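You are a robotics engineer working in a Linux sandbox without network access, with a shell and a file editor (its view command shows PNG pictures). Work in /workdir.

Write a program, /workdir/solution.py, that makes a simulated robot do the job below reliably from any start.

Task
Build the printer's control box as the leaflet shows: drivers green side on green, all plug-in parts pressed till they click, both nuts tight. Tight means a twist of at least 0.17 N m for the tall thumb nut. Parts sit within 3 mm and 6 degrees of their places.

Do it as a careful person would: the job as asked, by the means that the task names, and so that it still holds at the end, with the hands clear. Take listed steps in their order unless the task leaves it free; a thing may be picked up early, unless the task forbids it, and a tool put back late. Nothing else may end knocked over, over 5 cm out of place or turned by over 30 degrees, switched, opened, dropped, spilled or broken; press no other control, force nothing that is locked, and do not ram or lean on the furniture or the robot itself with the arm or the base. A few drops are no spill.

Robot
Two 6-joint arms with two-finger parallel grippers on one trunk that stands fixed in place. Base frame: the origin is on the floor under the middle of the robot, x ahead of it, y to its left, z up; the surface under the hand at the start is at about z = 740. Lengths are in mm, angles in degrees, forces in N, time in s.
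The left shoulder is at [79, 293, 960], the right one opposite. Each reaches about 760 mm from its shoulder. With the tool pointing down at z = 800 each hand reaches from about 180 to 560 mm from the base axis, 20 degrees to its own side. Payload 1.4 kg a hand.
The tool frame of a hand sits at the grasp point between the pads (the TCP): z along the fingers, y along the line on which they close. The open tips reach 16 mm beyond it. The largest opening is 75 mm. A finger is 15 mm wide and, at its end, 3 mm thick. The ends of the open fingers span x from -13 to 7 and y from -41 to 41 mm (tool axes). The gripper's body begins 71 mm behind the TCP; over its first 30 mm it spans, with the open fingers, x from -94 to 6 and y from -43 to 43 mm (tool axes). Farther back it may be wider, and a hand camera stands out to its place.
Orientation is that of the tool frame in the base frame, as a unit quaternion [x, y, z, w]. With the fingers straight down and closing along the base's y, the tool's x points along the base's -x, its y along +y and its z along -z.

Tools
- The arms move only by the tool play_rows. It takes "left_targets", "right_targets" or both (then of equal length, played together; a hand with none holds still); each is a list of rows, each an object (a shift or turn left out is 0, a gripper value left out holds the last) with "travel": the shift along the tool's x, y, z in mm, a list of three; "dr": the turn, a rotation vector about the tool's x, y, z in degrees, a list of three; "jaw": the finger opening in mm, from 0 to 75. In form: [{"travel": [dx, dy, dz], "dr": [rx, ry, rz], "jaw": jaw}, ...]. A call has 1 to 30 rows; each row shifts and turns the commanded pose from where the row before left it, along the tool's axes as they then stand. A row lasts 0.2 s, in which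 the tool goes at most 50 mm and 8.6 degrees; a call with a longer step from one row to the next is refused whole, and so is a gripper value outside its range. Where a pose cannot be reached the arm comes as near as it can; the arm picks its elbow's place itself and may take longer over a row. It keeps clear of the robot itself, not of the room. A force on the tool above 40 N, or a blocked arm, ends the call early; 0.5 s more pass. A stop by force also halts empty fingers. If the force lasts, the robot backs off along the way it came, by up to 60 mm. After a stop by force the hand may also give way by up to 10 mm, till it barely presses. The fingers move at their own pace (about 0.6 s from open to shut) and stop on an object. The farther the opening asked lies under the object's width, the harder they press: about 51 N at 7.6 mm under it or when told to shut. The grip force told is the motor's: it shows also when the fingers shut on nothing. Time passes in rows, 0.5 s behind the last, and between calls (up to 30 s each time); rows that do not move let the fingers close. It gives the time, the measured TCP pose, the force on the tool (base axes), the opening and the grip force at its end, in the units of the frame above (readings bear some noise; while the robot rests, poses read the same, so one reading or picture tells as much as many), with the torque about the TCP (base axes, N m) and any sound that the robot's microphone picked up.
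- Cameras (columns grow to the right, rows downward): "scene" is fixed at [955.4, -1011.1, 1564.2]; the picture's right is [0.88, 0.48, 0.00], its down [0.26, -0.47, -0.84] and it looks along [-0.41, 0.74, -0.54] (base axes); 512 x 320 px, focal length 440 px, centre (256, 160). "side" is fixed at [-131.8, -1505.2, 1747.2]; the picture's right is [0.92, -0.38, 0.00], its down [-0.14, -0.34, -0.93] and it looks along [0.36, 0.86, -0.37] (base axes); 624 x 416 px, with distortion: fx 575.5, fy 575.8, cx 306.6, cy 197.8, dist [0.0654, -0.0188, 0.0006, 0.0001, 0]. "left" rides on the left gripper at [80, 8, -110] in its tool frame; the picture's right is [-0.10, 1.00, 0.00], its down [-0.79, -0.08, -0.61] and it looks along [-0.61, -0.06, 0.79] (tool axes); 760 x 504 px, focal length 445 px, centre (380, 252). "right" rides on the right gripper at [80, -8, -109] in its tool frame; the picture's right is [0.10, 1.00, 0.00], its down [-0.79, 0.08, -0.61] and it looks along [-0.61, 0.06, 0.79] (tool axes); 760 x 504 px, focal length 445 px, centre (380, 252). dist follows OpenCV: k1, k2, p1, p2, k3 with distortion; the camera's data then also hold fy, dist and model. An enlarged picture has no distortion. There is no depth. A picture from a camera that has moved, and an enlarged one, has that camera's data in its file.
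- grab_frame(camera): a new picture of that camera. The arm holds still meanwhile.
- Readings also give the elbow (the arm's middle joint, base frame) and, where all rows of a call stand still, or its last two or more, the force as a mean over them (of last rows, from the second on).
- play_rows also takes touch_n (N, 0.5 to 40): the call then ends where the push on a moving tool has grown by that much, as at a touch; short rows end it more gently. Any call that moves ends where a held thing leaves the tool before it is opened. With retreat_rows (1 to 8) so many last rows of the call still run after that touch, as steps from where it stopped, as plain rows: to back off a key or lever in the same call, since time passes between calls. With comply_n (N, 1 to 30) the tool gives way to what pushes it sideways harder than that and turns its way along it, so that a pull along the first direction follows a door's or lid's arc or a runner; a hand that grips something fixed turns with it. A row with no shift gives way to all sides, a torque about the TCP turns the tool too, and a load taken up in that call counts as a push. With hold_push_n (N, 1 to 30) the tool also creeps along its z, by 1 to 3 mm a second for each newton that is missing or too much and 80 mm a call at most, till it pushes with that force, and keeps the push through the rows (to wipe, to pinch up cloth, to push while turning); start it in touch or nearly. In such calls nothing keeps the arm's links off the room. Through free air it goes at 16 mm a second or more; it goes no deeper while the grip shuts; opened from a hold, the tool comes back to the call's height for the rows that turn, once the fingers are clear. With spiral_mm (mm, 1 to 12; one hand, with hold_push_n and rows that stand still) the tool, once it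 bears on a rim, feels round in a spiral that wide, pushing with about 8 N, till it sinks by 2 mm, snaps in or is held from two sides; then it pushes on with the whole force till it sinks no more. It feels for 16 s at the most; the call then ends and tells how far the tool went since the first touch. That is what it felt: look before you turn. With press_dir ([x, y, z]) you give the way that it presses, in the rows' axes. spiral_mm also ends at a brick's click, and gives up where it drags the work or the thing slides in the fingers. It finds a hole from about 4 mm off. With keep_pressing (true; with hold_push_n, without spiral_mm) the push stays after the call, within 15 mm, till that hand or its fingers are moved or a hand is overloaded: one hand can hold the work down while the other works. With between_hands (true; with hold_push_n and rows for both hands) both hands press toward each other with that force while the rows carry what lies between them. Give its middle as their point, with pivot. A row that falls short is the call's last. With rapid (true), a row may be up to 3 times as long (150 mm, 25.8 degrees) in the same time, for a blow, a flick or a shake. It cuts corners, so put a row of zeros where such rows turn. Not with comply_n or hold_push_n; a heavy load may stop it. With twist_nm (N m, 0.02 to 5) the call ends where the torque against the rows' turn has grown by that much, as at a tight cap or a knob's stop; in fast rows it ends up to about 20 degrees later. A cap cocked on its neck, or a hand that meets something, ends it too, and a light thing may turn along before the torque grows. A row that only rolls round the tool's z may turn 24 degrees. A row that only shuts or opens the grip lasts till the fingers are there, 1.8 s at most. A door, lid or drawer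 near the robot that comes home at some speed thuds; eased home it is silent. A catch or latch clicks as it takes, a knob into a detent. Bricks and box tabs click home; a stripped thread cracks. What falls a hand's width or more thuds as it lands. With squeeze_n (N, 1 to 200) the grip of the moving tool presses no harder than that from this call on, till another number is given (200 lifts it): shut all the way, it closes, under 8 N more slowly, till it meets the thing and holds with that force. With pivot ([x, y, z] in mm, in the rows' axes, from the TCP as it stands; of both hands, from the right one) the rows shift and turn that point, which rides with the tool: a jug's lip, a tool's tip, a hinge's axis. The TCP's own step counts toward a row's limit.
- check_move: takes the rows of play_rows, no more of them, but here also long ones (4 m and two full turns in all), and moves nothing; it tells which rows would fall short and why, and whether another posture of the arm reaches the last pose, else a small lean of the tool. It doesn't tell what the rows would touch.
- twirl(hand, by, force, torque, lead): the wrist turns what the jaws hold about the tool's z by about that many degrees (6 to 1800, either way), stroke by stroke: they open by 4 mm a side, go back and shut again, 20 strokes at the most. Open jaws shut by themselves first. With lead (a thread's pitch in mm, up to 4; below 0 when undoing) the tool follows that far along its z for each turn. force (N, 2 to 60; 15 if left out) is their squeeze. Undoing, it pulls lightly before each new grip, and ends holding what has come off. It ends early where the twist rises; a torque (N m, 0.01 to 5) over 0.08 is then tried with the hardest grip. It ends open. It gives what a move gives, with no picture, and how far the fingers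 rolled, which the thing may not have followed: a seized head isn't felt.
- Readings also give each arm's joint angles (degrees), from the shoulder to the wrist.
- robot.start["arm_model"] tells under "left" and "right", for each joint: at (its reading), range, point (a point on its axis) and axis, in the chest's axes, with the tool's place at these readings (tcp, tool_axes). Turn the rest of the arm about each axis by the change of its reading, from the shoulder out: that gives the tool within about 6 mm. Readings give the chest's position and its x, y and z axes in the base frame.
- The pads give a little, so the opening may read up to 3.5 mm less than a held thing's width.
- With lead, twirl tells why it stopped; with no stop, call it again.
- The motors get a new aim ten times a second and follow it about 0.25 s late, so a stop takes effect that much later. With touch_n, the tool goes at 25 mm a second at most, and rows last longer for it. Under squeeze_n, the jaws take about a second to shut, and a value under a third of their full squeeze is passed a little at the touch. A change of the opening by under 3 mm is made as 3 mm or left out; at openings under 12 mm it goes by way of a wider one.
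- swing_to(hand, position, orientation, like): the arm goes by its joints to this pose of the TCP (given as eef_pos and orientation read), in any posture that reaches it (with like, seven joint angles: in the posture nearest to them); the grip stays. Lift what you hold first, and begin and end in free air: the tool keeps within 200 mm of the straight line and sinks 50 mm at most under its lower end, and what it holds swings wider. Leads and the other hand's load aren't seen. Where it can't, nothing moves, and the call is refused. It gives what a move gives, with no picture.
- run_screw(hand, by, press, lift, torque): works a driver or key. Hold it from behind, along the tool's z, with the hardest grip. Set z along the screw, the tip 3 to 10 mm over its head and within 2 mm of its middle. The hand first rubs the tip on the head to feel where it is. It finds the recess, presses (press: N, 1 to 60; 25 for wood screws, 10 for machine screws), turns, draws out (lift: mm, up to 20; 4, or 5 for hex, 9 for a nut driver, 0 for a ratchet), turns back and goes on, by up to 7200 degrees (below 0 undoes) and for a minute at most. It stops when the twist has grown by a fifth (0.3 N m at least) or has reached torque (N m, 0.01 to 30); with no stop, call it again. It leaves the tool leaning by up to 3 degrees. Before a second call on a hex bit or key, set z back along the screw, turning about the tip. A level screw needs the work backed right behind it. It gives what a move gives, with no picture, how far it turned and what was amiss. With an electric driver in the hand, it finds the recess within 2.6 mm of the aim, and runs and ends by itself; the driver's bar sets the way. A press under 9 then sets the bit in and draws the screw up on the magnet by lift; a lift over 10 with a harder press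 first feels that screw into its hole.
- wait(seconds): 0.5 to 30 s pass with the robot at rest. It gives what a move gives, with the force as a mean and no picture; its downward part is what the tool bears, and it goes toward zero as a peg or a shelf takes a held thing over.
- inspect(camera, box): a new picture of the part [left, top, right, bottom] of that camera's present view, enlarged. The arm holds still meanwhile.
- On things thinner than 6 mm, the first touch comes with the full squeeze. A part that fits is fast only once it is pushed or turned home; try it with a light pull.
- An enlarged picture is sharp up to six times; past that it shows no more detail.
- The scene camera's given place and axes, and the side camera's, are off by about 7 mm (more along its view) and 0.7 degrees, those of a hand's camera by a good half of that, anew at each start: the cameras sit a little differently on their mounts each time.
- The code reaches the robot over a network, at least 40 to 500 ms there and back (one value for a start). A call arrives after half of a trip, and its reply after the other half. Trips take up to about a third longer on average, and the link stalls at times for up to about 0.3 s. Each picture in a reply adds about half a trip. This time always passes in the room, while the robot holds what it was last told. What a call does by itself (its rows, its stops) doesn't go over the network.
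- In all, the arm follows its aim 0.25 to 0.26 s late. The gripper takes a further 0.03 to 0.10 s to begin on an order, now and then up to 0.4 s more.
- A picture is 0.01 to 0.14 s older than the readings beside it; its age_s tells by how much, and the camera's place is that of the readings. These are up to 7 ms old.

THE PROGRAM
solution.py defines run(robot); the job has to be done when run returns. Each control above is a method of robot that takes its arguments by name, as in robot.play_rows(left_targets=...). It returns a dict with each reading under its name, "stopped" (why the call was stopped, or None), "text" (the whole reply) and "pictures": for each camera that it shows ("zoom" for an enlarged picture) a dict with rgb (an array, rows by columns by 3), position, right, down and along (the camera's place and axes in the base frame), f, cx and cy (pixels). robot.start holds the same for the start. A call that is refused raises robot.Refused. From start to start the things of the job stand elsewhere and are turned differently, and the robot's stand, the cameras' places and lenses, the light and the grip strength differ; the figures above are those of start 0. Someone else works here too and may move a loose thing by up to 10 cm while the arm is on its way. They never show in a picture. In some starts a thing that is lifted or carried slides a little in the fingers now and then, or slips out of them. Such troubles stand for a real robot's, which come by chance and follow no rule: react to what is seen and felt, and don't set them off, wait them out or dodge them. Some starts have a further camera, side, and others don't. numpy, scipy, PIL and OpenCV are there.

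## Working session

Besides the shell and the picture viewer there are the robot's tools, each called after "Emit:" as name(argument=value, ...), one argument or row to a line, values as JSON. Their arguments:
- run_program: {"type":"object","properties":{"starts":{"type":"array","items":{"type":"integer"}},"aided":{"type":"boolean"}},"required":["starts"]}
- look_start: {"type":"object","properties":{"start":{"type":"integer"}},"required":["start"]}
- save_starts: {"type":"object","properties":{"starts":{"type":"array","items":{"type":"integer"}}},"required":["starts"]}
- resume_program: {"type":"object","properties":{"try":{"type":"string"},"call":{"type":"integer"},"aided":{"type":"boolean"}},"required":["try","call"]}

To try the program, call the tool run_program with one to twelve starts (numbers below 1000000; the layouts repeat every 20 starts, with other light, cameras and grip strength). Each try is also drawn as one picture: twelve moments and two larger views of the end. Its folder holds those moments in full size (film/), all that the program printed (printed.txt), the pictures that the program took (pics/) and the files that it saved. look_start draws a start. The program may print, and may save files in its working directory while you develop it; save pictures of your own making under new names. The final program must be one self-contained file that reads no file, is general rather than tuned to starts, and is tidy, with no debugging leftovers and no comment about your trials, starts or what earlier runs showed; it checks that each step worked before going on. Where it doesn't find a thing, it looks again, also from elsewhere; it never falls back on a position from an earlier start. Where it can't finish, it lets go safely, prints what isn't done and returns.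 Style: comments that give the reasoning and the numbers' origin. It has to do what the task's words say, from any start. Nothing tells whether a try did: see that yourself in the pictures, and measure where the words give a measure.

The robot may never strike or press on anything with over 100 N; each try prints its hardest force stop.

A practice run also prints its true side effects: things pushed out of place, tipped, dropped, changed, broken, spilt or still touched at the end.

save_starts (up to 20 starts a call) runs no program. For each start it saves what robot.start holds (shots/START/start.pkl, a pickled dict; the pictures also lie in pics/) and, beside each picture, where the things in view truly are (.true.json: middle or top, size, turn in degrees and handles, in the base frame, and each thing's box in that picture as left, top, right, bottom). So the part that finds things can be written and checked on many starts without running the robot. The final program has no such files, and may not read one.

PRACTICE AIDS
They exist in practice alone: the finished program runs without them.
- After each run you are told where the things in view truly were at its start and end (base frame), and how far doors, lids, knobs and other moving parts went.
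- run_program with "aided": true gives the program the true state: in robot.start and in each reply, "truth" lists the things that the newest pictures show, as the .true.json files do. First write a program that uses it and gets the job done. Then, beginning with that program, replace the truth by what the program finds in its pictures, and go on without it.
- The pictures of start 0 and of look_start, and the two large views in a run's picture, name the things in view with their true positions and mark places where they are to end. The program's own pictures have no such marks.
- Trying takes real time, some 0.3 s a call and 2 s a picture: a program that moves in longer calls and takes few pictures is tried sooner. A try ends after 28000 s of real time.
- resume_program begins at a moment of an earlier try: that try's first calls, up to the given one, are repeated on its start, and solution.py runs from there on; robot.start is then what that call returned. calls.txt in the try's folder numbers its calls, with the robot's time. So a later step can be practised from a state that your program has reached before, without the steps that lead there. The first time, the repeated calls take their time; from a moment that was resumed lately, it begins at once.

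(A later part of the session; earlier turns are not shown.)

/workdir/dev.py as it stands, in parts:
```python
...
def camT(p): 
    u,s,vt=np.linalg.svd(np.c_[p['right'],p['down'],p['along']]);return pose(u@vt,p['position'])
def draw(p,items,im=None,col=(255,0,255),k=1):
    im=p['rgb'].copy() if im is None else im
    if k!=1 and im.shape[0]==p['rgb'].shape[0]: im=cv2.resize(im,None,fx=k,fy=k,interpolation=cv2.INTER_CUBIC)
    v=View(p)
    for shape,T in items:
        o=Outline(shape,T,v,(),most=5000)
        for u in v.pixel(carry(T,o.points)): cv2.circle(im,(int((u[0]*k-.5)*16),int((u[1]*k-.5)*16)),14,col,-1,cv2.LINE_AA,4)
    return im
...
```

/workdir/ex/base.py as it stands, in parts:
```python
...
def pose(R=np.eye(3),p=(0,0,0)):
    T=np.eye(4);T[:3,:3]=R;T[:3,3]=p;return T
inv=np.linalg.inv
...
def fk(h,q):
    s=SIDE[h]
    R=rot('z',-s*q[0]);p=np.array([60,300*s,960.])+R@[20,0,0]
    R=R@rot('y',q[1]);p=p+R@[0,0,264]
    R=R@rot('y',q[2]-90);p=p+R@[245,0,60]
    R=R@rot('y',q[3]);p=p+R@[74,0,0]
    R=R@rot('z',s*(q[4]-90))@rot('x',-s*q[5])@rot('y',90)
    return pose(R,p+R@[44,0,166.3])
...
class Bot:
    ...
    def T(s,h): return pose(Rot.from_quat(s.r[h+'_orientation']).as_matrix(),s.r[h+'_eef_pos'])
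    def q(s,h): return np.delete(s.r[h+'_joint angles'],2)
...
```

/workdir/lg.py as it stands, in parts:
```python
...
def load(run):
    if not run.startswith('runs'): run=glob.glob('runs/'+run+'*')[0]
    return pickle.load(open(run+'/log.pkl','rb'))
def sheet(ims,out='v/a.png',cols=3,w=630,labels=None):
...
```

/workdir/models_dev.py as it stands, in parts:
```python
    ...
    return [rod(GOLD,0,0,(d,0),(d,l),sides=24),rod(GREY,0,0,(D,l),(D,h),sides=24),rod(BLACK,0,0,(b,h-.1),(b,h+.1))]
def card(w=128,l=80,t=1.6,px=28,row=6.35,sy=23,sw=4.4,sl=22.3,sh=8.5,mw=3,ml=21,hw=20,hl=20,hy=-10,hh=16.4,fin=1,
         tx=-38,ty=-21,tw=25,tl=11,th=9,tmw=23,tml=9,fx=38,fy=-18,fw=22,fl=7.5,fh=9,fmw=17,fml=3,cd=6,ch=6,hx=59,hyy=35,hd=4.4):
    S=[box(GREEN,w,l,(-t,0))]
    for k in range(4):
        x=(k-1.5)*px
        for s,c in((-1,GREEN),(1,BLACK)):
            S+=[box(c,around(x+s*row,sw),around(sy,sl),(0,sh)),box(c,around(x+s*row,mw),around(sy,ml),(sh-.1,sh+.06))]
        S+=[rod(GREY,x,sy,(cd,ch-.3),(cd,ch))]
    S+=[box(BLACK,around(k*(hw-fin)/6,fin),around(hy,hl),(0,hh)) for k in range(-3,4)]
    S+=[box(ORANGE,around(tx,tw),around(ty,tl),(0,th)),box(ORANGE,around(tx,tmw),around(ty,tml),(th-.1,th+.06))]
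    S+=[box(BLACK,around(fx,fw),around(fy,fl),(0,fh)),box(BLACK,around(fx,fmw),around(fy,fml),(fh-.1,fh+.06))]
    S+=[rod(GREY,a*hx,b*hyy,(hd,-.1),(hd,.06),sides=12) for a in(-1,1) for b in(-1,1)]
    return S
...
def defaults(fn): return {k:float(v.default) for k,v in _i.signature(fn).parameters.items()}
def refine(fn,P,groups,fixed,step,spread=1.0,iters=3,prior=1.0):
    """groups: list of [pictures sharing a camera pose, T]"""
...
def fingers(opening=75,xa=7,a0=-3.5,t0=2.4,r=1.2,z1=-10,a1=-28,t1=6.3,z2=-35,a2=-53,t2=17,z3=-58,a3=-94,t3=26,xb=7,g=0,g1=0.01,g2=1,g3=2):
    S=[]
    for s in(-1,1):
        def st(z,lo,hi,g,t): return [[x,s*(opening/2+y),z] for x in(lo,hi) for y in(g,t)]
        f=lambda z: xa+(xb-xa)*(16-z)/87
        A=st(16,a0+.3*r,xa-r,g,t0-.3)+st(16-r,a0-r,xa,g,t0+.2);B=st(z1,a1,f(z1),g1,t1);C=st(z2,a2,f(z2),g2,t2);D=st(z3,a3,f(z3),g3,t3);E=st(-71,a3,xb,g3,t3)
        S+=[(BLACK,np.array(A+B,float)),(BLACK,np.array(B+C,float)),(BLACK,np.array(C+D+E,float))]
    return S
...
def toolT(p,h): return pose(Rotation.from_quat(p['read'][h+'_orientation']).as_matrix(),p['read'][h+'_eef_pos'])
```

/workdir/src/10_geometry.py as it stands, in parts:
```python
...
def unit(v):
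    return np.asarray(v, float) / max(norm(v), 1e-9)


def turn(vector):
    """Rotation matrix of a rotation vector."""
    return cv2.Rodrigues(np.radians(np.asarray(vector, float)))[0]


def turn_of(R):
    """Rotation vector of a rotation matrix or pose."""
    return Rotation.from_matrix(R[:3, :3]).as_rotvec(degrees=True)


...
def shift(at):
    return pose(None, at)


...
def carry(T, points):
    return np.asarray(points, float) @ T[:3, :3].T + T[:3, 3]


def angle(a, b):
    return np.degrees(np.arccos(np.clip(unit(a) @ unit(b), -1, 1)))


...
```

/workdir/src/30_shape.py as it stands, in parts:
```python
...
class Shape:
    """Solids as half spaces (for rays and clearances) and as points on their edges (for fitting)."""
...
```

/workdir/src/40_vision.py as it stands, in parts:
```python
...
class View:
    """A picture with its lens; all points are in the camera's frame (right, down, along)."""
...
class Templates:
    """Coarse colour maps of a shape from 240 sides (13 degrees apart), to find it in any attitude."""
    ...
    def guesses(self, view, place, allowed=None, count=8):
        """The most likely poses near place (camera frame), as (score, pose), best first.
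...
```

Emit:
run_program(
  starts=[2,15,19,17],
  aided=true,
)

```text
start 2: the program ran to its end; ended at 187 s after 111 calls; force stops 0; side effects: none; picture: runs/008_start2/film.png
truly, at the start (base frame, mm): controller case middle [454.0, 158.0, 754.0], turned -168.0 degrees; controller card middle [464.0, -9.0, 762.0], turned 37.0 degrees; fan hood middle [429.0, 502.0, 768.0], turned 84.0 degrees; motor driver middle [475.0, -168.0, 758.0], turned 50.0 degrees; motor driver middle [396.0, -258.0, 755.0], turned 159.0 degrees; motor driver middle [385.0, -230.0, 757.0], turned -13.0 degrees; motor driver middle [408.0, -214.0, 756.0], turned -179.0 degrees; flat fuse middle [347.0, -121.0, 749.0], turned -12.0 degrees; terminal block middle [350.0, -163.0, 757.0], turned -87.0 degrees; tall thumb nut middle [271.0, 316.0, 753.0], turned -165.0 degrees; tall thumb nut middle [370.0, 321.0, 756.0], turned -39.0 degrees; fan hood board middle [362.0, 412.0, 743.0], turned -87.0 degrees; orange t-shirt middle [611.0, -422.0, 776.0], its own corners (two of the hem, then the upper outer ends) [[616.0, -501.0, 745.0], [607.0, -429.0, 745.0], [709.0, -372.0, 745.0], [534.0, -477.0, 745.0]], the middle of its top edge [634.0, -338.0, 749.0], 21% lying open; circuit parts board middle [408.0, -130.0, 747.0], turned -87.0 degrees; laundry bin middle [620.0, -425.0, 782.0], turned 0.0 degrees
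truly, at the end (base frame, mm): controller case middle [454.0, 158.0, 754.0], turned -168.0 degrees; controller card middle [464.0, -9.0, 762.0], turned 37.0 degrees; fan hood middle [429.0, 502.0, 768.0], turned 84.0 degrees; motor driver middle [475.0, -168.0, 758.0], turned 50.0 degrees; motor driver middle [396.0, -258.0, 755.0], turned 159.0 degrees; motor driver middle [385.0, -230.0, 757.0], turned -13.0 degrees; motor driver middle [408.0, -214.0, 756.0], turned -179.0 degrees; flat fuse middle [347.0, -121.0, 749.0], turned -12.0 degrees; terminal block middle [350.0, -163.0, 757.0], turned -87.0 degrees; tall thumb nut middle [271.0, 316.0, 753.0], turned -165.0 degrees; tall thumb nut middle [370.0, 321.0, 756.0], turned -39.0 degrees; circuit parts board middle [408.0, -130.0, 747.0], turned -87.0 degrees; fan hood board middle [362.0, 412.0, 743.0], turned -87.0 degrees; control box leaflet middle [746.0, 58.0, 873.0], turned -75.0 degrees
.7  86.48] 
left err [-0.91 -2.93 -2.38] [0.38 0.56 0.15] None 84.5 F [0.4, 1.3, -0.1] q [ 61.26  40.42  56.04  81.12 120.44  96.69] 
left err [-2.5  1.9 -1.8] [ 0.11 -0.46  0.46] None 96.4 F [-1.2, -0.9, -0.6] q [-31.28  -4.74 109.14  75.6   90.   -31.28] 
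right err [-4.87  0.54  3.75] [ 0.29  0.28 -0.11] None 102.0 F [-1.1, -0.8, 0.2] q [ 15.26  12.84 108.71  36.69  60.06 -84.57] 
right err [1.09 1.76 1.42] [ 0.47 -0.71  0.77] None 107.0 F [-1.8, 0.0, 0.2] q [ 26.29  30.08  78.38  57.36  73.52 -53.9 ] 
right err [-1.35 -0.7  -1.55] [-0.37  1.    0.11] None 112.2 F [0.4, 0.0, 0.2] q [ 28.13  11.22 124.18   8.07  73.95 -40.18] 
right err [ 1.18 -0.66 -0.07] [-0.14 -0.73 -0.35] None 116.2 F [-1.0, 0.2, 0.0] q [ 20.28  10.12 105.54  40.66  69.82 -18.3 ] 
right err [ 0.97  0.63 -0.96] [-0.18 -0.27 -0.07] None 119.0 F [1.0, 0.0, 0.6] q [  9.65   4.28 109.12  46.39  60.27 -14.47] 
right err [-1.75  1.41  2.75] [ 1.08  0.37 -0.6 ] None 126.2 F [-2.2, -2.0, -1.0] q [37.26 49.97 42.25 80.48 91.64 -9.4 ] 
right err [-0.36 -1.62 -1.51] [-0.37  0.75  0.89] None 132.2 F [2.5, 0.8, 0.0] q [ 45.23  24.43  99.74  30.31 104.95  -3.92] 
right err [-1.22 -0.59  1.45] [-0.18 -1.01  0.21] None 137.3 F [-1.3, -1.2, -0.6] q [42.32 42.65 46.41 83.22 98.7  -1.53] 
right err [-1.86  0.92 -0.78] [ 0.03  0.8  -0.03] None 143.5 F [0.9, 0.4, 0.5] q [ 44.53   5.18 110.3   37.33 102.08  22.  ] 
right err [0.54 0.41 1.41] [-0.03 -0.27 -0.29] None 146.7 F [0.6, 0.5, 0.1] q [ 45.13   5.59 126.66  11.12 105.53  23.09] 
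right err [ 1.09 -1.07  0.75] [-0.08 -0.4   0.04] None 153.4 F [0.5, 0.5, 1.4] q [39.48 39.29 59.86 70.52 97.22 30.23] 
right err [-0.87 -0.94 -2.38] [-0.46  0.5  -0.17] None 156.6 F [2.2, 1.0, 1.5] q [32.03 33.98 73.5  58.23 87.16 32.32] 
right err [0.07 2.22 3.04] [ 1.   -0.1  -0.11] None 161.0 F [-0.8, -0.5, -1.2] q [36.52 59.31 33.24 82.17 95.25 34.27] 
right err [ 0.17 -1.1  -2.78] [-0.76  0.28  0.38] None 165.9 F [1.8, 1.0, -0.4] q [35.94 34.77 80.63 47.67 96.04 46.21] 
right err [-0.71  0.45 -0.25] [ 0.18 -0.08  0.17] None 171.1 F [0.6, 1.6, 0.6] q [ 50.48  14.06 114.75  23.32 116.32  60.85] 
right err [ 2.62 -0.37  2.79] [ 0.26 -0.86 -0.42] None 176.3 F [-1.3, -1.7, 0.0] q [ 45.83  37.11  64.09  69.69 106.84  61.14] 
right err [-1.99 -0.01 -1.99] [-0.06  1.06 -0.14] None 180.7 F [0.6, 0.0, 0.2] q [ 53.01  15.58  96.83  49.23 113.58  62.66] 
right err [ 1.59 -0.08  2.45] [-0.26 -0.79  0.5 ] None 186.2 F [-1.3, -2.1, -0.8] q [ 41.18  51.42  48.59  76.71 105.76  83.89]

start 15: the program ran to its end; ended at 154 s after 112 calls; force stops 0; side effects: none; picture: runs/008_start15/film.png
truly, at the start (base frame, mm): controller case middle [353.0, 97.0, 754.0], turned -27.0 degrees; controller card middle [410.0, -91.0, 760.0], turned 50.0 degrees; fan hood middle [301.0, 490.0, 768.0], turned -57.0 degrees; motor driver middle [265.0, -177.0, 757.0], turned 171.0 degrees; motor driver middle [436.0, -218.0, 750.0], turned -29.0 degrees; motor driver middle [350.0, -195.0, 757.0], turned 43.0 degrees; motor driver middle [247.0, -298.0, 757.0], turned -163.0 degrees; flat fuse middle [279.0, -150.0, 749.0], turned -21.0 degrees; terminal block middle [229.0, -277.0, 751.0], turned 21.0 degrees; tall thumb nut middle [353.0, 257.0, 756.0],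 turned -67.0 degrees; tall thumb nut middle [246.0, 331.0, 754.0], turned 98.0 degrees; circuit parts board middle [315.0, -178.0, 747.0], turned -91.0 degrees; fan hood board middle [337.0, 390.0, 743.0], turned -91.0 degrees; control box leaflet middle [639.0, 169.0, 873.0], turned -100.0 degrees
truly, at the end (base frame, mm): controller case middle [353.0, 97.0, 754.0], turned -27.0 degrees; controller card middle [410.0, -91.0, 760.0], turned 50.0 degrees; fan hood middle [301.0, 490.0, 768.0], turned -57.0 degrees; motor driver middle [265.0, -177.0, 757.0], turned 171.0 degrees; motor driver middle [436.0, -218.0, 750.0], turned -29.0 degrees; motor driver middle [350.0, -195.0, 757.0], turned 43.0 degrees; motor driver middle [247.0, -298.0, 757.0], turned -163.0 degrees; flat fuse middle [279.0, -150.0, 749.0], turned -21.0 degrees; terminal block middle [229.0, -277.0, 751.0], turned 21.0 degrees; tall thumb nut middle [353.0, 257.0, 756.0], turned -67.0 degrees; tall thumb nut middle [246.0, 331.0, 754.0], turned 98.0 degrees; fan hood board middle [337.0, 390.0, 743.0], turned -91.0 degrees; circuit parts board middle [315.0, -178.0, 747.0], turned -91.0 degrees; control box leaflet middle [639.0, 169.0, 873.0], turned -100.0 degrees
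7.5]']
right err [-0.85  0.11  0.23] [-0.25 -0.44  0.06] None 101.8 F [2.0, 0.0, 0.0] q [ 17.77  12.97 102.38  53.07  71.61 -62.6 ] ['head pan, tilt: [18.6, 67.5]']
right err [ 0.75 -0.48 -1.24] [ 0.2  -0.16 -0.14] None 106.1 F [-0.7, -0.6, -0.4] q [ -6.71  -5.15 118.13  56.85  55.99 -33.16] ['head pan, tilt: [18.6, 67.5]']
right err [-0.52  1.93  1.1 ] [ 0.61  0.29 -0.38] None 111.8 F [-1.2, -0.7, -0.3] q [ 31.62  36.61  75.51  65.28  87.82 -25.5 ] ['head pan, tilt: [18.6, 67.5]']
right err [ 0.54 -1.45 -1.75] [-0.46  0.01  0.44] None 114.3 F [1.4, 0.9, 0.0] q [ 32.32  23.7   85.37  63.47  91.03 -14.3 ] ['head pan, tilt: [18.6, 67.5]']
right err [-0.74  0.88  0.17] [0.17 0.13 0.05] None 116.6 F [0.7, 0.6, 0.1] q [38.35 16.34 86.75 68.49 98.21 -5.5 ] ['head pan, tilt: [18.6, 67.5]']
right err [ 0.27 -0.86  2.95] [-0.39 -0.59  0.26] None 120.7 F [-1.8, -1.4, -0.4] q [29.11 46.84 58.35 77.8  89.54 14.05] ['head pan, tilt: [18.6, 67.5]']
right err [ 0.05 -0.27 -1.41] [ 0.52  1.15 -0.12] None 124.8 F [2.2, 1.2, -0.5] q [34.78 16.29 94.48 58.35 96.36 25.57] ['head pan, tilt: [18.6, 67.5]']
right err [-0.9  -0.22  1.07] [-0.82 -0.37 -0.19] None 127.1 F [0.5, 0.6, 0.0] q [ 25.15  14.67 101.57  50.03  85.38  25.62] ['head pan, tilt: [18.6, 67.5]']
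right err [1.49 0.58 1.53] [ 0.77 -0.41  0.35] None 130.0 F [-0.6, -1.6, 1.3] q [31.78 30.54 83.6  60.14 94.83 29.53] ['head pan, tilt: [18.6, 67.5]']
right err [ 1.02 -0.21 -0.74] [-0.42 -0.44 -0.29] None 132.6 F [-1.5, -0.7, -0.8] q [28.07 36.42 70.61 72.26 89.68 32.15] ['head pan, tilt: [18.6, 67.5]']
right err [ 0.27  2.01 -0.89] [0.27 0.9  0.09] None 135.1 F [-0.1, 0.8, -0.7] q [37.92 24.07 76.73 75.18 98.95 38.97] ['head pan, tilt: [18.6, 67.5]']
right err [-0.44 -2.33  1.09] [-0.46 -0.11  0.03] None 138.8 F [0.6, 1.1, 1.4] q [ 30.09  15.62 109.13  37.91  94.17  40.59] ['head pan, tilt: [18.6, 67.5]']
right err [ 0.9  -0.05  0.72] [ 0.37 -1.    0.16] None 143.1 F [-1.0, -1.0, -0.6] q [28.9  26.31 67.9  83.26 88.84 52.3 ] ['head pan, tilt: [18.6, 67.5]']
right err [-2.83 -1.38  0.56] [-0.27  0.65 -0.16] None 145.6 F [0.2, -0.6, 0.4] q [24.35 32.69 69.61 78.65 85.88 76.39] ['head pan, tilt: [18.6, 67.5]']
right err [0.2  2.39 0.02] [ 0.31  0.44 -0.19] None 149.1 F [0.5, -0.5, 0.5] q [ 37.35  26.2   90.78  58.66 105.48  79.91] ['head pan, tilt: [18.6, 67.5]']
right err [ 1.08 -0.27 -2.46] [-0.58 -0.59  0.29] None 153.5 F [-0.6, -0.5, -1.1] q [ 23.08  23.72  70.47  82.89  82.31 109.39] ['head pan, tilt: [18.6, 67.5]']

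start 19: the program ran to its end; ended at 186 s after 112 calls; force stops 0; side effects: none; picture: runs/008_start19/film.png
truly, at the start (base frame, mm): controller case middle [449.0, 147.0, 754.0], turned 9.0 degrees; controller card middle [472.0, -64.0, 764.0], turned -66.0 degrees; fan hood middle [311.0, 480.0, 768.0], turned -101.0 degrees; motor driver middle [469.0, -176.0, 758.0], turned 173.0 degrees; motor driver middle [338.0, -251.0, 757.0], turned -70.0 degrees; motor driver middle [380.0, -224.0, 757.0], turned -54.0 degrees; motor driver middle [425.0, -244.0, 758.0], turned 159.0 degrees; flat fuse middle [347.0, -18.0, 749.0], turned -13.0 degrees; terminal block middle [510.0, -170.0, 750.0], turned 90.0 degrees; tall thumb nut middle [467.0, 380.0, 756.0], turned -53.0 degrees; tall thumb nut middle [437.0, 295.0, 755.0], turned -91.0 degrees; circuit parts board middle [410.0, -130.0, 747.0], turned -90.0 degrees; fan hood board middle [391.0, 435.0, 743.0], turned -91.0 degrees
truly, at the end (base frame, mm): controller case middle [449.0, 147.0, 754.0], turned 9.0 degrees; controller card middle [472.0, -64.0, 764.0], turned -66.0 degrees; fan hood middle [311.0, 480.0, 768.0], turned -101.0 degrees; motor driver middle [469.0, -176.0, 758.0], turned 173.0 degrees; motor driver middle [338.0, -251.0, 757.0], turned -70.0 degrees; motor driver middle [380.0, -224.0, 757.0], turned -54.0 degrees; motor driver middle [425.0, -244.0, 758.0], turned 159.0 degrees; flat fuse middle [347.0, -18.0, 749.0], turned -13.0 degrees; terminal block middle [510.0, -170.0, 750.0], turned 90.0 degrees; tall thumb nut middle [467.0, 380.0, 756.0], turned -53.0 degrees; tall thumb nut middle [437.0, 295.0, 755.0], turned -91.0 degrees; circuit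 parts board middle [410.0, -130.0, 747.0], turned -90.0 degrees; fan hood board middle [391.0, 435.0, 743.0], turned -91.0 degrees; control box leaflet middle [753.0, 71.0, 873.0], turned -99.0 degrees; orange t-shirt middle [611.0, -422.0, 776.0], its own corners (two of the hem, then the upper outer ends) [[616.0, -501.0, 745.0], [607.0, -429.0, 745.0], [709.0, -372.0, 745.0], [534.0, -477.0, 745.0]], the middle of its top edge [634.0, -338.0, 749.0], 21% lying open; laundry bin middle [620.0, -425.0, 782.0], turned 0.0 degrees
0.11 -0.27] None 115.9 F [1.7, -0.8, -0.1] q [  1.85  32.82  80.27  64.33  52.1  -58.11] ['head pan, tilt: [15.3, 60.5]']
right err [0.08 2.1  3.01] [ 0.9  -0.32  0.44] None 119.2 F [0.7, 0.4, -0.1] q [ 17.    41.24  68.3   64.19  65.28 -51.88] ['head pan, tilt: [15.3, 60.5]']
right err [ 0.28  0.77 -1.98] [-0.05 -0.04  0.07] None 123.3 F [-0.1, -1.4, -1.0] q [ 32.68  29.36  71.54  67.8   92.8  -30.55] ['head pan, tilt: [15.3, 60.5]']
right err [-0.17 -2.34  1.54] [-0.46 -0.37 -0.16] None 127.1 F [-1.5, 0.0, -0.6] q [ 30.54  48.87  44.45  82.29  89.38 -25.43] ['head pan, tilt: [15.3, 60.5]']
right err [-1.09 -0.18 -1.51] [-0.32  0.53 -0.17] None 134.2 F [0.4, 0.0, 0.4] q [ 17.85   6.49 118.42  25.89  72.61 -19.22] ['head pan, tilt: [15.3, 60.5]']
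right err [-0.89  1.07  2.42] [ 0.47 -0.12  0.19] None 137.4 F [0.1, -0.8, 1.4] q [ 17.65   9.37 124.51  12.11  72.98  11.1 ] ['head pan, tilt: [15.3, 60.5]']
right err [ 1.57  1.36 -2.17] [ 0.29  0.18 -0.1 ] None 141.7 F [-0.2, -0.8, -0.8] q [ 35.68  -1.67 117.12  36.03  97.92  14.06] ['head pan, tilt: [15.3, 60.5]']
right err [-1.64 -3.09  0.28] [-1.03 -0.01  0.  ] None 145.2 F [0.1, -0.6, 0.0] q [ 28.7   15.11 115.58  18.06  91.55  24.84] ['head pan, tilt: [15.3, 60.5]']
right err [2.03 1.5  1.71] [ 0.9  -0.38  0.09] None 151.2 F [-2.4, -1.1, -0.1] q [29.33 51.67 49.32 74.18 93.29 30.49] ['head pan, tilt: [15.3, 60.5]']
right err [-0.16  1.73 -1.45] [ 0.02  0.61 -0.01] None 155.1 F [1.6, 0.6, -0.1] q [ 41.11  33.25  70.05  68.01 106.96  32.76] ['head pan, tilt: [15.3, 60.5]']
right err [-1.24 -1.98 -0.67] [-0.28  0.13  0.  ] None 161.2 F [1.1, 0.9, 0.6] q [ 42.83   6.21 124.2   18.74 112.44  53.54] ['head pan, tilt: [15.3, 60.5]']
right err [1.89 0.29 3.21] [-0.14 -0.85 -0.14] None 166.3 F [-0.9, -0.7, -0.4] q [ 39.67  28.2   77.66  63.28 105.73  54.83] ['head pan, tilt: [15.3, 60.5]']
right err [-1.64  0.48 -1.68] [-0.04  1.21  0.22] None 170.4 F [0.6, 0.9, 0.6] q [ 46.02   6.81 107.22  44.92 111.14  55.55] ['head pan, tilt: [15.3, 60.5]']
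right err [ 0.81 -0.55  1.88] [ 0.61 -0.57 -0.21] None 176.1 F [-0.6, -2.4, 0.4] q [ 53.82  45.37  58.95  78.59 125.05  61.24] ['head pan, tilt: [15.3, 60.5]']
right err [ 1.19 -1.32 -0.87] [-1.   -0.05  0.28] None 179.8 F [-0.5, -0.6, -0.6] q [ 46.72  42.77  64.86  73.34 119.82 106.47] ['head pan, tilt: [15.3, 60.5]']
right err [-1.13 -0.14 -0.82] [ 0.11 -0.26 -0.13] None 184.4 F [1.1, 0.5, 0.2] q [ 20.82  35.06  82.98  55.76  83.48 109.83] ['head pan, tilt: [15.3, 60.5]']

start 17: the program ran to its end; ended at 205 s after 111 calls; force stops 0; side effects: none; picture: runs/008_start17/film.png
truly, at the start (base frame, mm): controller case middle [463.0, 103.0, 754.0], turned -36.0 degrees; controller card middle [488.0, -88.0, 763.0], turned -29.0 degrees; fan hood middle [452.0, 418.0, 768.0], turned 41.0 degrees; motor driver middle [441.0, -250.0, 758.0], turned -169.0 degrees; motor driver middle [397.0, -197.0, 757.0], turned 66.0 degrees; motor driver middle [388.0, -312.0, 756.0], turned -173.0 degrees; motor driver middle [345.0, -236.0, 757.0], turned 19.0 degrees; flat fuse middle [382.0, -173.0, 749.0], turned -151.0 degrees; terminal block middle [383.0, -264.0, 751.0], turned -84.0 degrees; tall thumb nut middle [313.0, 297.0, 753.0], turned 130.0 degrees; tall thumb nut middle [328.0, 243.0, 755.0], turned -70.0 degrees; circuit parts board middle [413.0, -179.0, 747.0], turned -95.0 degrees; fan hood board middle [383.0, 399.0, 743.0], turned -77.0 degrees
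truly, at the end (base frame, mm): controller case middle [463.0, 103.0, 754.0], turned -36.0 degrees; controller card middle [488.0, -88.0, 763.0], turned -29.0 degrees; fan hood middle [452.0, 418.0, 768.0], turned 41.0 degrees; motor driver middle [441.0, -250.0, 758.0], turned -169.0 degrees; motor driver middle [397.0, -197.0, 757.0], turned 66.0 degrees; motor driver middle [388.0, -312.0, 756.0], turned -173.0 degrees; motor driver middle [345.0, -236.0, 757.0], turned 19.0 degrees; flat fuse middle [382.0, -173.0, 749.0], turned -151.0 degrees; terminal block middle [383.0, -264.0, 751.0], turned -84.0 degrees; tall thumb nut middle [313.0, 297.0, 753.0], turned 130.0 degrees; tall thumb nut middle [328.0, 243.0, 755.0], turned -70.0 degrees; circuit parts board middle [413.0, -179.0, 747.0], turned -95.0 degrees; fan hood board middle [383.0, 399.0, 743.0], turned -77.0 degrees; control box leaflet middle [744.0, 178.0, 873.0], turned -84.0 degrees; orange t-shirt middle [611.0, -472.0, 776.0], its own corners (two of the hem, then the upper outer ends) [[615.0, -551.0, 745.0], [607.0, -479.0, 745.0], [709.0, -423.0, 745.0], [534.0, -527.0, 745.0]], the middle of its top edge [633.0, -388.0, 749.0], 21% lying open; laundry bin middle [620.0, -475.0, 782.0], turned 0.0 degrees
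85  0.45  0.13] None 132.9 F [0.6, -0.6, 1.3] q [ -1.38  37.47  72.91  69.51  52.05 -62.16] ['head pan, tilt: [12.6, 59.8]']
right err [0.96 2.44 3.18] [ 0.69 -0.43 -0.16] None 136.6 F [-1.5, -0.6, 0.0] q [ 13.61  44.29  63.17  67.77  64.98 -55.57] ['head pan, tilt: [12.6, 59.8]']
right err [ 0.4  -0.39 -1.63] [-0.25  0.39  0.06] None 141.0 F [1.2, 0.5, 0.4] q [ 28.68  29.76  71.11  67.65  91.95 -34.48] ['head pan, tilt: [12.6, 59.8]']
right err [ 0.38 -0.81  1.73] [-0.13 -0.32  0.  ] None 145.2 F [-2.6, -1.8, 0.0] q [ 27.05  50.04  42.51  83.1   89.09 -28.9 ] ['head pan, tilt: [12.6, 59.8]']
right err [-1.35 -0.63 -2.17] [-0.21  0.59 -0.13] None 152.7 F [0.9, 0.7, 0.7] q [ 13.04   8.73 115.79  27.68  70.33 -23.68] ['head pan, tilt: [12.6, 59.8]']
right err [-0.11  1.63  1.05] [ 0.07 -0.25  0.2 ] None 156.5 F [-0.6, -0.4, 0.0] q [ 12.9   11.47 121.85  13.98  70.44   6.91] ['head pan, tilt: [12.6, 59.8]']
right err [ 1.78  0.26 -1.41] [0.38 0.09 0.03] None 160.9 F [-0.5, -0.6, -1.6] q [ 30.03  -1.64 117.33  35.21  95.2    9.08] ['head pan, tilt: [12.6, 59.8]']
right err [-2.09 -1.49  1.03] [-0.75  0.    0.09] None 164.7 F [-1.6, -0.1, 0.5] q [ 24.08  15.94 114.64  18.16  89.21  20.89] ['head pan, tilt: [12.6, 59.8]']
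right err [2.18 0.63 2.39] [ 0.89 -0.36  0.08] None 171.4 F [-1.9, -0.8, 0.0] q [25.92 52.79 47.45 74.73 93.   27.09] ['head pan, tilt: [12.6, 59.8]']
right err [-0.72  0.16 -2.24] [-0.22  0.85 -0.31] None 175.9 F [0.3, 0.1, 0.0] q [ 37.21  32.11  72.04  65.94 106.32  28.71] ['head pan, tilt: [12.6, 59.8]']
right err [ 0.07 -0.04 -0.25] [-0.26 -0.27  0.24] None 182.2 F [1.1, 1.0, 0.3] q [ 37.51   5.36 125.59  16.48 109.67  48.7 ] ['head pan, tilt: [12.6, 59.8]']
right err [ 1.44 -0.61  0.58] [ 0.04 -0.56 -0.39] None 185.9 F [0.0, -0.5, -0.4] q [ 40.94   5.39 109.15  42.7  109.25  50.53] ['head pan, tilt: [12.6, 59.8]']
right err [-0.87  2.61  0.32] [0.5  0.31 0.29] None 191.9 F [-1.4, -1.3, 0.0] q [ 50.32  41.68  65.41  73.27 125.17  56.92] ['head pan, tilt: [12.6, 59.8]']
right err [-0.07 -2.76 -1.02] [-0.94 -0.12  0.05] None 196.0 F [-0.7, -0.7, -0.4] q [ 43.06  40.53  68.8   69.57 119.81 102.27] ['head pan, tilt: [12.6, 59.8]']
right err [-0.8  -0.61 -1.54] [-0.02  0.12 -0.02] None 200.6 F [0.3, -0.2, -0.2] q [ 17.07  36.78  80.36  57.05  83.15 106.09] ['head pan, tilt: [12.6, 59.8]']
right err [-0.81  0.26  0.4 ] [ 0.46  0.03 -0.  ] None 203.6 F [1.8, 0.3, -0.6] q [ 16.82  32.17  90.41  48.37  82.65 112.34] ['head pan, tilt: [12.6, 59.8]']
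```

```bash
cd /workdir && python - <<'E'
s=open('models_dev.py').read()
a=s.index('def card(');b=s.index("    S=[box(GREEN,w,l")
s=s[:a]+'''def card(w=128,l=80,t=1.6,px=28,row=6.35,sy=22.1,sw=4.17,sl=22.1,sh=8.37,mw=2.5,ml=20.6,hw=20.1,hl=19.5,hy=-12.2,hh=15.8,fin=1.1,
         tx=-38.1,ty=-21.95,tw=24.3,tl=11.2,th=8.43,tmw=22.2,tml=9.2,fx=38.05,fy=-18.3,fw=21.4,fl=6.6,fh=8.35,fmw=16.8,fml=2,cd=6.1,ch=5.1,hx=59,hyy=35,hd=4.5):
'''+s[b:]
open('models_dev.py','w').write(s)
E
cat > /tmp/k1.py <<'E'
import sys;sys.path.insert(0,'/workdir')
from models_dev import *
st=int(sys.argv[1])
L=load(f'008_start{st}');sh=Shape(card(),1.5,True);tp=Templates(sh);out=[]
P=pickle.load(open('v/fingers.pkl','rb'));fs=Shape(fingers(75,**P),1.0)
mount={}
for h in('left','right'):
    ps=[p for p in L if p['cam']==h and p['tag']=='full'];p=dict(ps[0]);T0=inv(camT(p))@toolT(p,h)
    p['rgb']=np.median([q['rgb'] for q in ps],0).astype(np.uint8)
    mount[h]=fit(fs,T0,[View(p)],8,doubt=(4,.4)).T
for p in L:
    if p['tag']!='zoom':continue
    t=[t for t in L[0]['truth']+p['truth'] if t['name']=='controller card'][0];C=camT(p);v=View(p)
    place=unit(v.ray([380,252]))*norm(carry(inv(C),t['centre']));R0=C[:3,:3].T@turn([0,0,t['yaw']])
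    ok=lambda R:np.einsum('nij,ij->n',R,R0)>1+2*np.cos(np.radians(30))
    Fs=[fit(sh,T,[v],6,[(fs,mount[p['cam']])],doubt=(20,15)) for s,T in tp.guesses(v,place,ok,3)]
    if Fs:
        F=max(Fs,key=lambda F:F.quality);out.append((p,F.T,F.quality))
print(st,np.round([o[2] for o in out],2))
pickle.dump((out,mount),open(f'v/k{st}.pkl','wb'))
E
export OMP_NUM_THREADS=1; time (python /tmp/k1.py 2 & python /tmp/k1.py 15; wait; python /tmp/k1.py 19 & python /tmp/k1.py 17; wait)
```

```text
15 [0.51 0.57 0.56 0.56 0.58 0.58 0.52 0.5  0.53 0.49 0.52 0.53 0.5  0.53 0.51 0.53 0.49 0.54 0.57 0.57 0.53 0.54 0.59 0.6  0.57 0.55 0.53 0.51 0.55 0.55 0.58 0.54 0.55
 0.49 0.5  0.43]
2 [0.22 0.43 0.34 0.41 0.41 0.47 0.53 0.48 0.54 0.53 0.54 0.53 0.51 0.53 0.57 0.57 0.55 0.5  0.54 0.58 0.58 0.6  0.53 0.58 0.58 0.62 0.59 0.55 0.62 0.6  0.62 0.6  0.52
 0.57 0.56 0.54]
19 [0.51 0.52 0.51 0.52 0.52 0.53 0.5  0.49 0.51 0.53 0.48 0.5  0.51 0.51 0.34 0.53 0.42 0.42 0.59 0.59 0.56 0.53 0.56 0.57 0.5  0.41 0.53 0.49 0.37 0.6  0.6  0.59 0.59
 0.58 0.59 0.49]
17 [0.57 0.59 0.62 0.61 0.63 0.59 0.64 0.56 0.62 0.63 0.6  0.63 0.64 0.66 0.6  0.63 0.44 0.46 0.54 0.57 0.54 0.52 0.58 0.54 0.49 0.53 0.58 0.4  0.6  0.61 0.56 0.63 0.61
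 0.61 0.25 0.52]
real	1m48.770s
user	2m33.261s
sys	0m9.752s
```

```bash
cd /workdir && export OMP_NUM_THREADS=1; cat > /tmp/k2.py <<'E'
import sys;sys.path.insert(0,'/workdir')
from models_dev import *
G=[]
for st in (2,15,19,17):
    out,m=pickle.load(open(f'v/k{st}.pkl','rb'));G+=[[[p],T] for p,T,q in sorted(out,key=lambda o:-o[2])[:12:2]]
P=refine(card,defaults(card),G,('w',),1.5,spread=.6,iters=3)
pickle.dump(P,open('v/cardP.pkl','wb'))
sh=Shape(card(**P),.7,True)
sheet([draw(g[0][0],[(sh,g[1])],k=2) for g in G[::6]],cols=2,w=950)
E
python /tmp/k2.py &
cat > /tmp/k3.py <<'E'
import sys;sys.path.insert(0,'/workdir')
from models_dev import *
import importlib.util
sp=importlib.util.spec_from_file_location('b','/workdir/ex/base.py');b=importlib.util.module_from_spec(sp);sp.loader.exec_module(b)
for st in (2,15,19,17):
    out,m=pickle.load(open(f'v/k{st}.pkl','rb'));out=[o for o in out if o[2]>.48]
    t=[t for p,_,_ in out for t in p['truth'] if t['name']=='controller card'][0]
    Q=[np.delete(p['read'][p['cam']+'_joint angles'],2) for p,_,_ in out]
    def res(x,mode):
        W=pose(turn(x[:3])@turn([0,0,t['yaw']]),t['centre']+x[3:6])@shift([0,0,-7.2]);r=[]
        for (p,T,_),q in zip(out,Q):
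            h=p['cam'];k=6+6*(h=='right');A=b.fk(h,q+x[k:k+6]);B=W@inv(T)@m[h];d=inv(A)@B
            r+=list(d[:3,3])+list(turn_of(d)*2)
        return np.r_[r,x[3:6]*3,x[2]*5,(angle(W[:3,2],Z)-t['tilt'])*5,x[6:]*.3]
    r=least_squares(res,np.r_[1,1,np.zeros(16)],args=(0,),loss='soft_l1');E=r.fun[:6*len(out)].reshape(-1,6)/[1,1,1,2,2,2]
    x0=r.x.copy();x0[6:]=0;E0=res(x0,0)[:6*len(out)].reshape(-1,6)/[1,1,1,2,2,2]
    print(st,'card',r.x[:6],'L',r.x[6:12],'R',r.x[12:]);print('  rms before',np.sqrt((E0**2).mean(0)),'after',np.sqrt((E**2).mean(0)))
    if st==15:
        for q,e in zip(Q,E): print(q,e)
E
python /tmp/k3.py; wait
```

```text
2 card [-11.16  -0.15   2.38   5.06  14.63  -0.47] L [-2.83  0.13  0.12  1.84 -2.06 -4.74] R [ 2.87 -0.86  0.26 -4.62  0.77 -1.12]
  rms before [14.43 19.94  6.23  2.67  3.54  3.3 ] after [1.8  1.45 2.74 0.22 0.22 0.13]
15 card [-0.4   9.45  0.77  1.18  0.33 -0.25] L [-1.18  0.18  0.33  0.81 -0.53  1.69] R [ 2.25 -1.86  2.02 -3.68  1.76 -1.02]
  rms before [7.25 7.3  3.23 1.86 2.31 3.06] after [1.09 1.14 2.28 0.35 0.29 0.2 ]
[  23.8   41.9   56.    77.6   57.6 -110.4] [ 0.17  1.21  0.4   0.06 -0.57 -0.03]
[ 32.3  27.9 101.9  27.7  55.3 -89.4] [ 1.27 -1.06 -0.05  0.07 -0.25 -0.41]
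[ 27.1  23.9  98.8  36.1  55.3 -64.5] [-1.22 -0.29  0.24  0.19 -0.21 -0.02]
[ 37.1  53.5  37.9  81.3  69.7 -59.6] [ 0.41  0.41 -0.91 -0.12 -0.41 -0.15]
[ 42.8  12.6 103.1  37.3  81.8 -40.7] [ 0.64  0.27 -0.5   0.36 -0.22 -0.13]
[ 43.2  42.8  71.3  46.1  76.1 -31.1] [ 0.06  0.22 -0.28  0.07 -0.16 -0.13]
[ 51.1  26.2  89.8  40.4  92.6 -19.2] [ 0.82  0.67  0.25  0.23 -0.16 -0.05]
[53.1 27.9 69.2 65.9 96.7 -9.4] [-0.58  0.36 -0.66  0.05 -0.21 -0.02]
[ 61.5  31.8  62.9  72.7 107.5   7.3] [-0.59 -1.21  0.51 -0.09  0.08  0.06]
[41.1 38.4 53.8 75.8 82.  17.7] [-0.84  0.38 -0.29 -0.17 -0.19  0.01]
[ 58.4  26.6  94.5  34.3 109.   28.1] [ 0.35  0.33 -0.32 -0.23  0.15  0.2 ]
[ 54.5  32.   78.8  48.7 102.9  28.7] [ 0.79 -1.58 -0.64 -0.18  0.05  0.21]
[ 54.9  15.7 102.1  35.7 101.6  29.5] [-0.12  0.18 -0.29 -0.35  0.02  0.02]
[ 62.7  12.9 106.3  34.1 111.7  48.5] [ 0.01  0.51 -0.34 -0.31  0.1   0.15]
[ 54.   56.   37.3  79.1 105.7  66. ] [ 1.87 -1.33 -0.58 -0.19 -0.06  0.34]
[ 55.8  41.2  46.8  82.2 100.8  74.4] [-0.22 -0.19 -0.03 -0.55 -0.21 -0.02]
[ 70.4  54.2  48.   78.7 128.6  87.5] [ 0.83 -1.16 -0.64 -0.11 -0.07  0.16]
[ 37.5  55.   39.4  82.3  78.7 101.9] [-0.74 -0.8   0.19 -0.31 -0.39 -0.03]
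[ 27.8  36.   67.6  78.6  81.4 -84.9] [ 1.86 -0.28  0.94  0.72 -0.16  0.23]
[ 35.5  32.   81.5  64.6  89.6 -66.3] [ 0.29  0.73  2.01  0.02 -0.41  0.19]
[ 18.   12.6 102.9  52.7  72.  -62.5] [-0.02 -1.93 -4.48  0.86 -0.31 -0.25]
[ -6.9  -5.  118.3  56.5  55.8 -33.3] [ -2.79  -2.33 -10.53   1.18  -0.84  -0.62]
[ 31.6  36.7  75.1  65.6  87.2 -25.1] [ 1.33 -0.65  1.15  0.15 -0.38  0.24]
[ 32.3  23.9  85.5  63.4  91.3 -14.8] [-0.31 -0.03 -0.47  0.06 -0.06  0.11]
[38.4 16.4 86.6 68.6 97.9 -5.5] [-2.04  2.57 -1.5  -0.    0.12  0.13]
[29.2 46.5 58.1 78.1 90.1 13.9] [ 2.31 -0.94  3.51  0.18 -0.29  0.05]
[34.3 16.9 94.  58.8 95.3 25.4] [-0.21  1.02 -1.86  0.28  0.12  0.18]
[ 25.6  14.4 101.6  50.3  86.4  26. ] [-0.65  0.5  -3.28  0.42 -0.32 -0.14]
[31.6 30.2 83.8 59.5 94.3 29. ] [ 0.66 -1.77  0.18  0.11 -0.02  0.29]
[28.2 36.4 70.8 71.9 90.2 32.5] [ 1.37 -0.92  0.97  0.03 -0.4  -0.05]
[37.8 24.9 75.7 75.8 98.2 38.9] [1.12 2.41 0.62 0.13 0.28 0.15]
[ 30.1  15.3 109.2  38.2  94.7  40.4] [ 0.79 -0.74 -3.1   0.32 -0.09 -0.18]
[28.9 25.5 68.9 82.1 89.  52.2] [ 1.26  1.71 -0.61  0.01 -0.35 -0.1 ]
[24.3 32.5 69.8 79.2 85.9 76.6] [ 0.91 -0.95  0.55 -0.1  -0.27 -0.12]
[ 37.4  26.8  90.   59.2 104.9  80.2] [ 0.71 -0.54 -0.05  0.38  0.3   0.14]
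19 card [-0.49  0.18  1.96  6.09 11.85 -0.28] L [-1.45  0.6  -0.57  2.29  1.93 -0.82] R [ 2.21 -2.04  2.16 -5.65  0.21  2.22]
  rms before [14.5  15.1   7.01  3.34  3.2   1.52] after [2.64 2.12 3.17 0.19 0.22 0.2 ]
17 card [ 7.87  1.37  0.91 -1.35  0.9  -0.04] L [-1.76  2.13 -2.28  5.   -1.12 -2.63] R [ 0.54 -0.72  1.03 -0.92  0.85 -3.28]
  rms before [10.58  9.2   4.05  1.75  3.07  2.97] after [1.81 1.53 0.92 0.25 0.24 0.2 ]
quality [0.67 0.66 0.63 0.64 0.61 0.61 0.65 0.6  0.62 0.6  0.62 0.6  0.63 0.6  0.62 0.62 0.59 0.57 0.67 0.68 0.66 0.65 0.65 0.66]
l=79.91, t=1.59, px=27.99, row=6.34, sy=21.96, sw=4.18, sl=21.99, sh=8.46, mw=2.47, ml=20.48, hw=20.10, hl=19.65, hy=-12.02, hh=15.87, fin=1.24, tx=-38.01, ty=-21.97, tw=24.20, tl=11.19, th=8.59, tmw=22.17, tml=9.20, fx=38.01, fy=-18.82, fw=21.25, fl=5.52, fh=8.46, fmw=16.74?, fml=0.25, cd=6.10, ch=5.26, hx=59.00, hyy=34.96, hd=4.41
```

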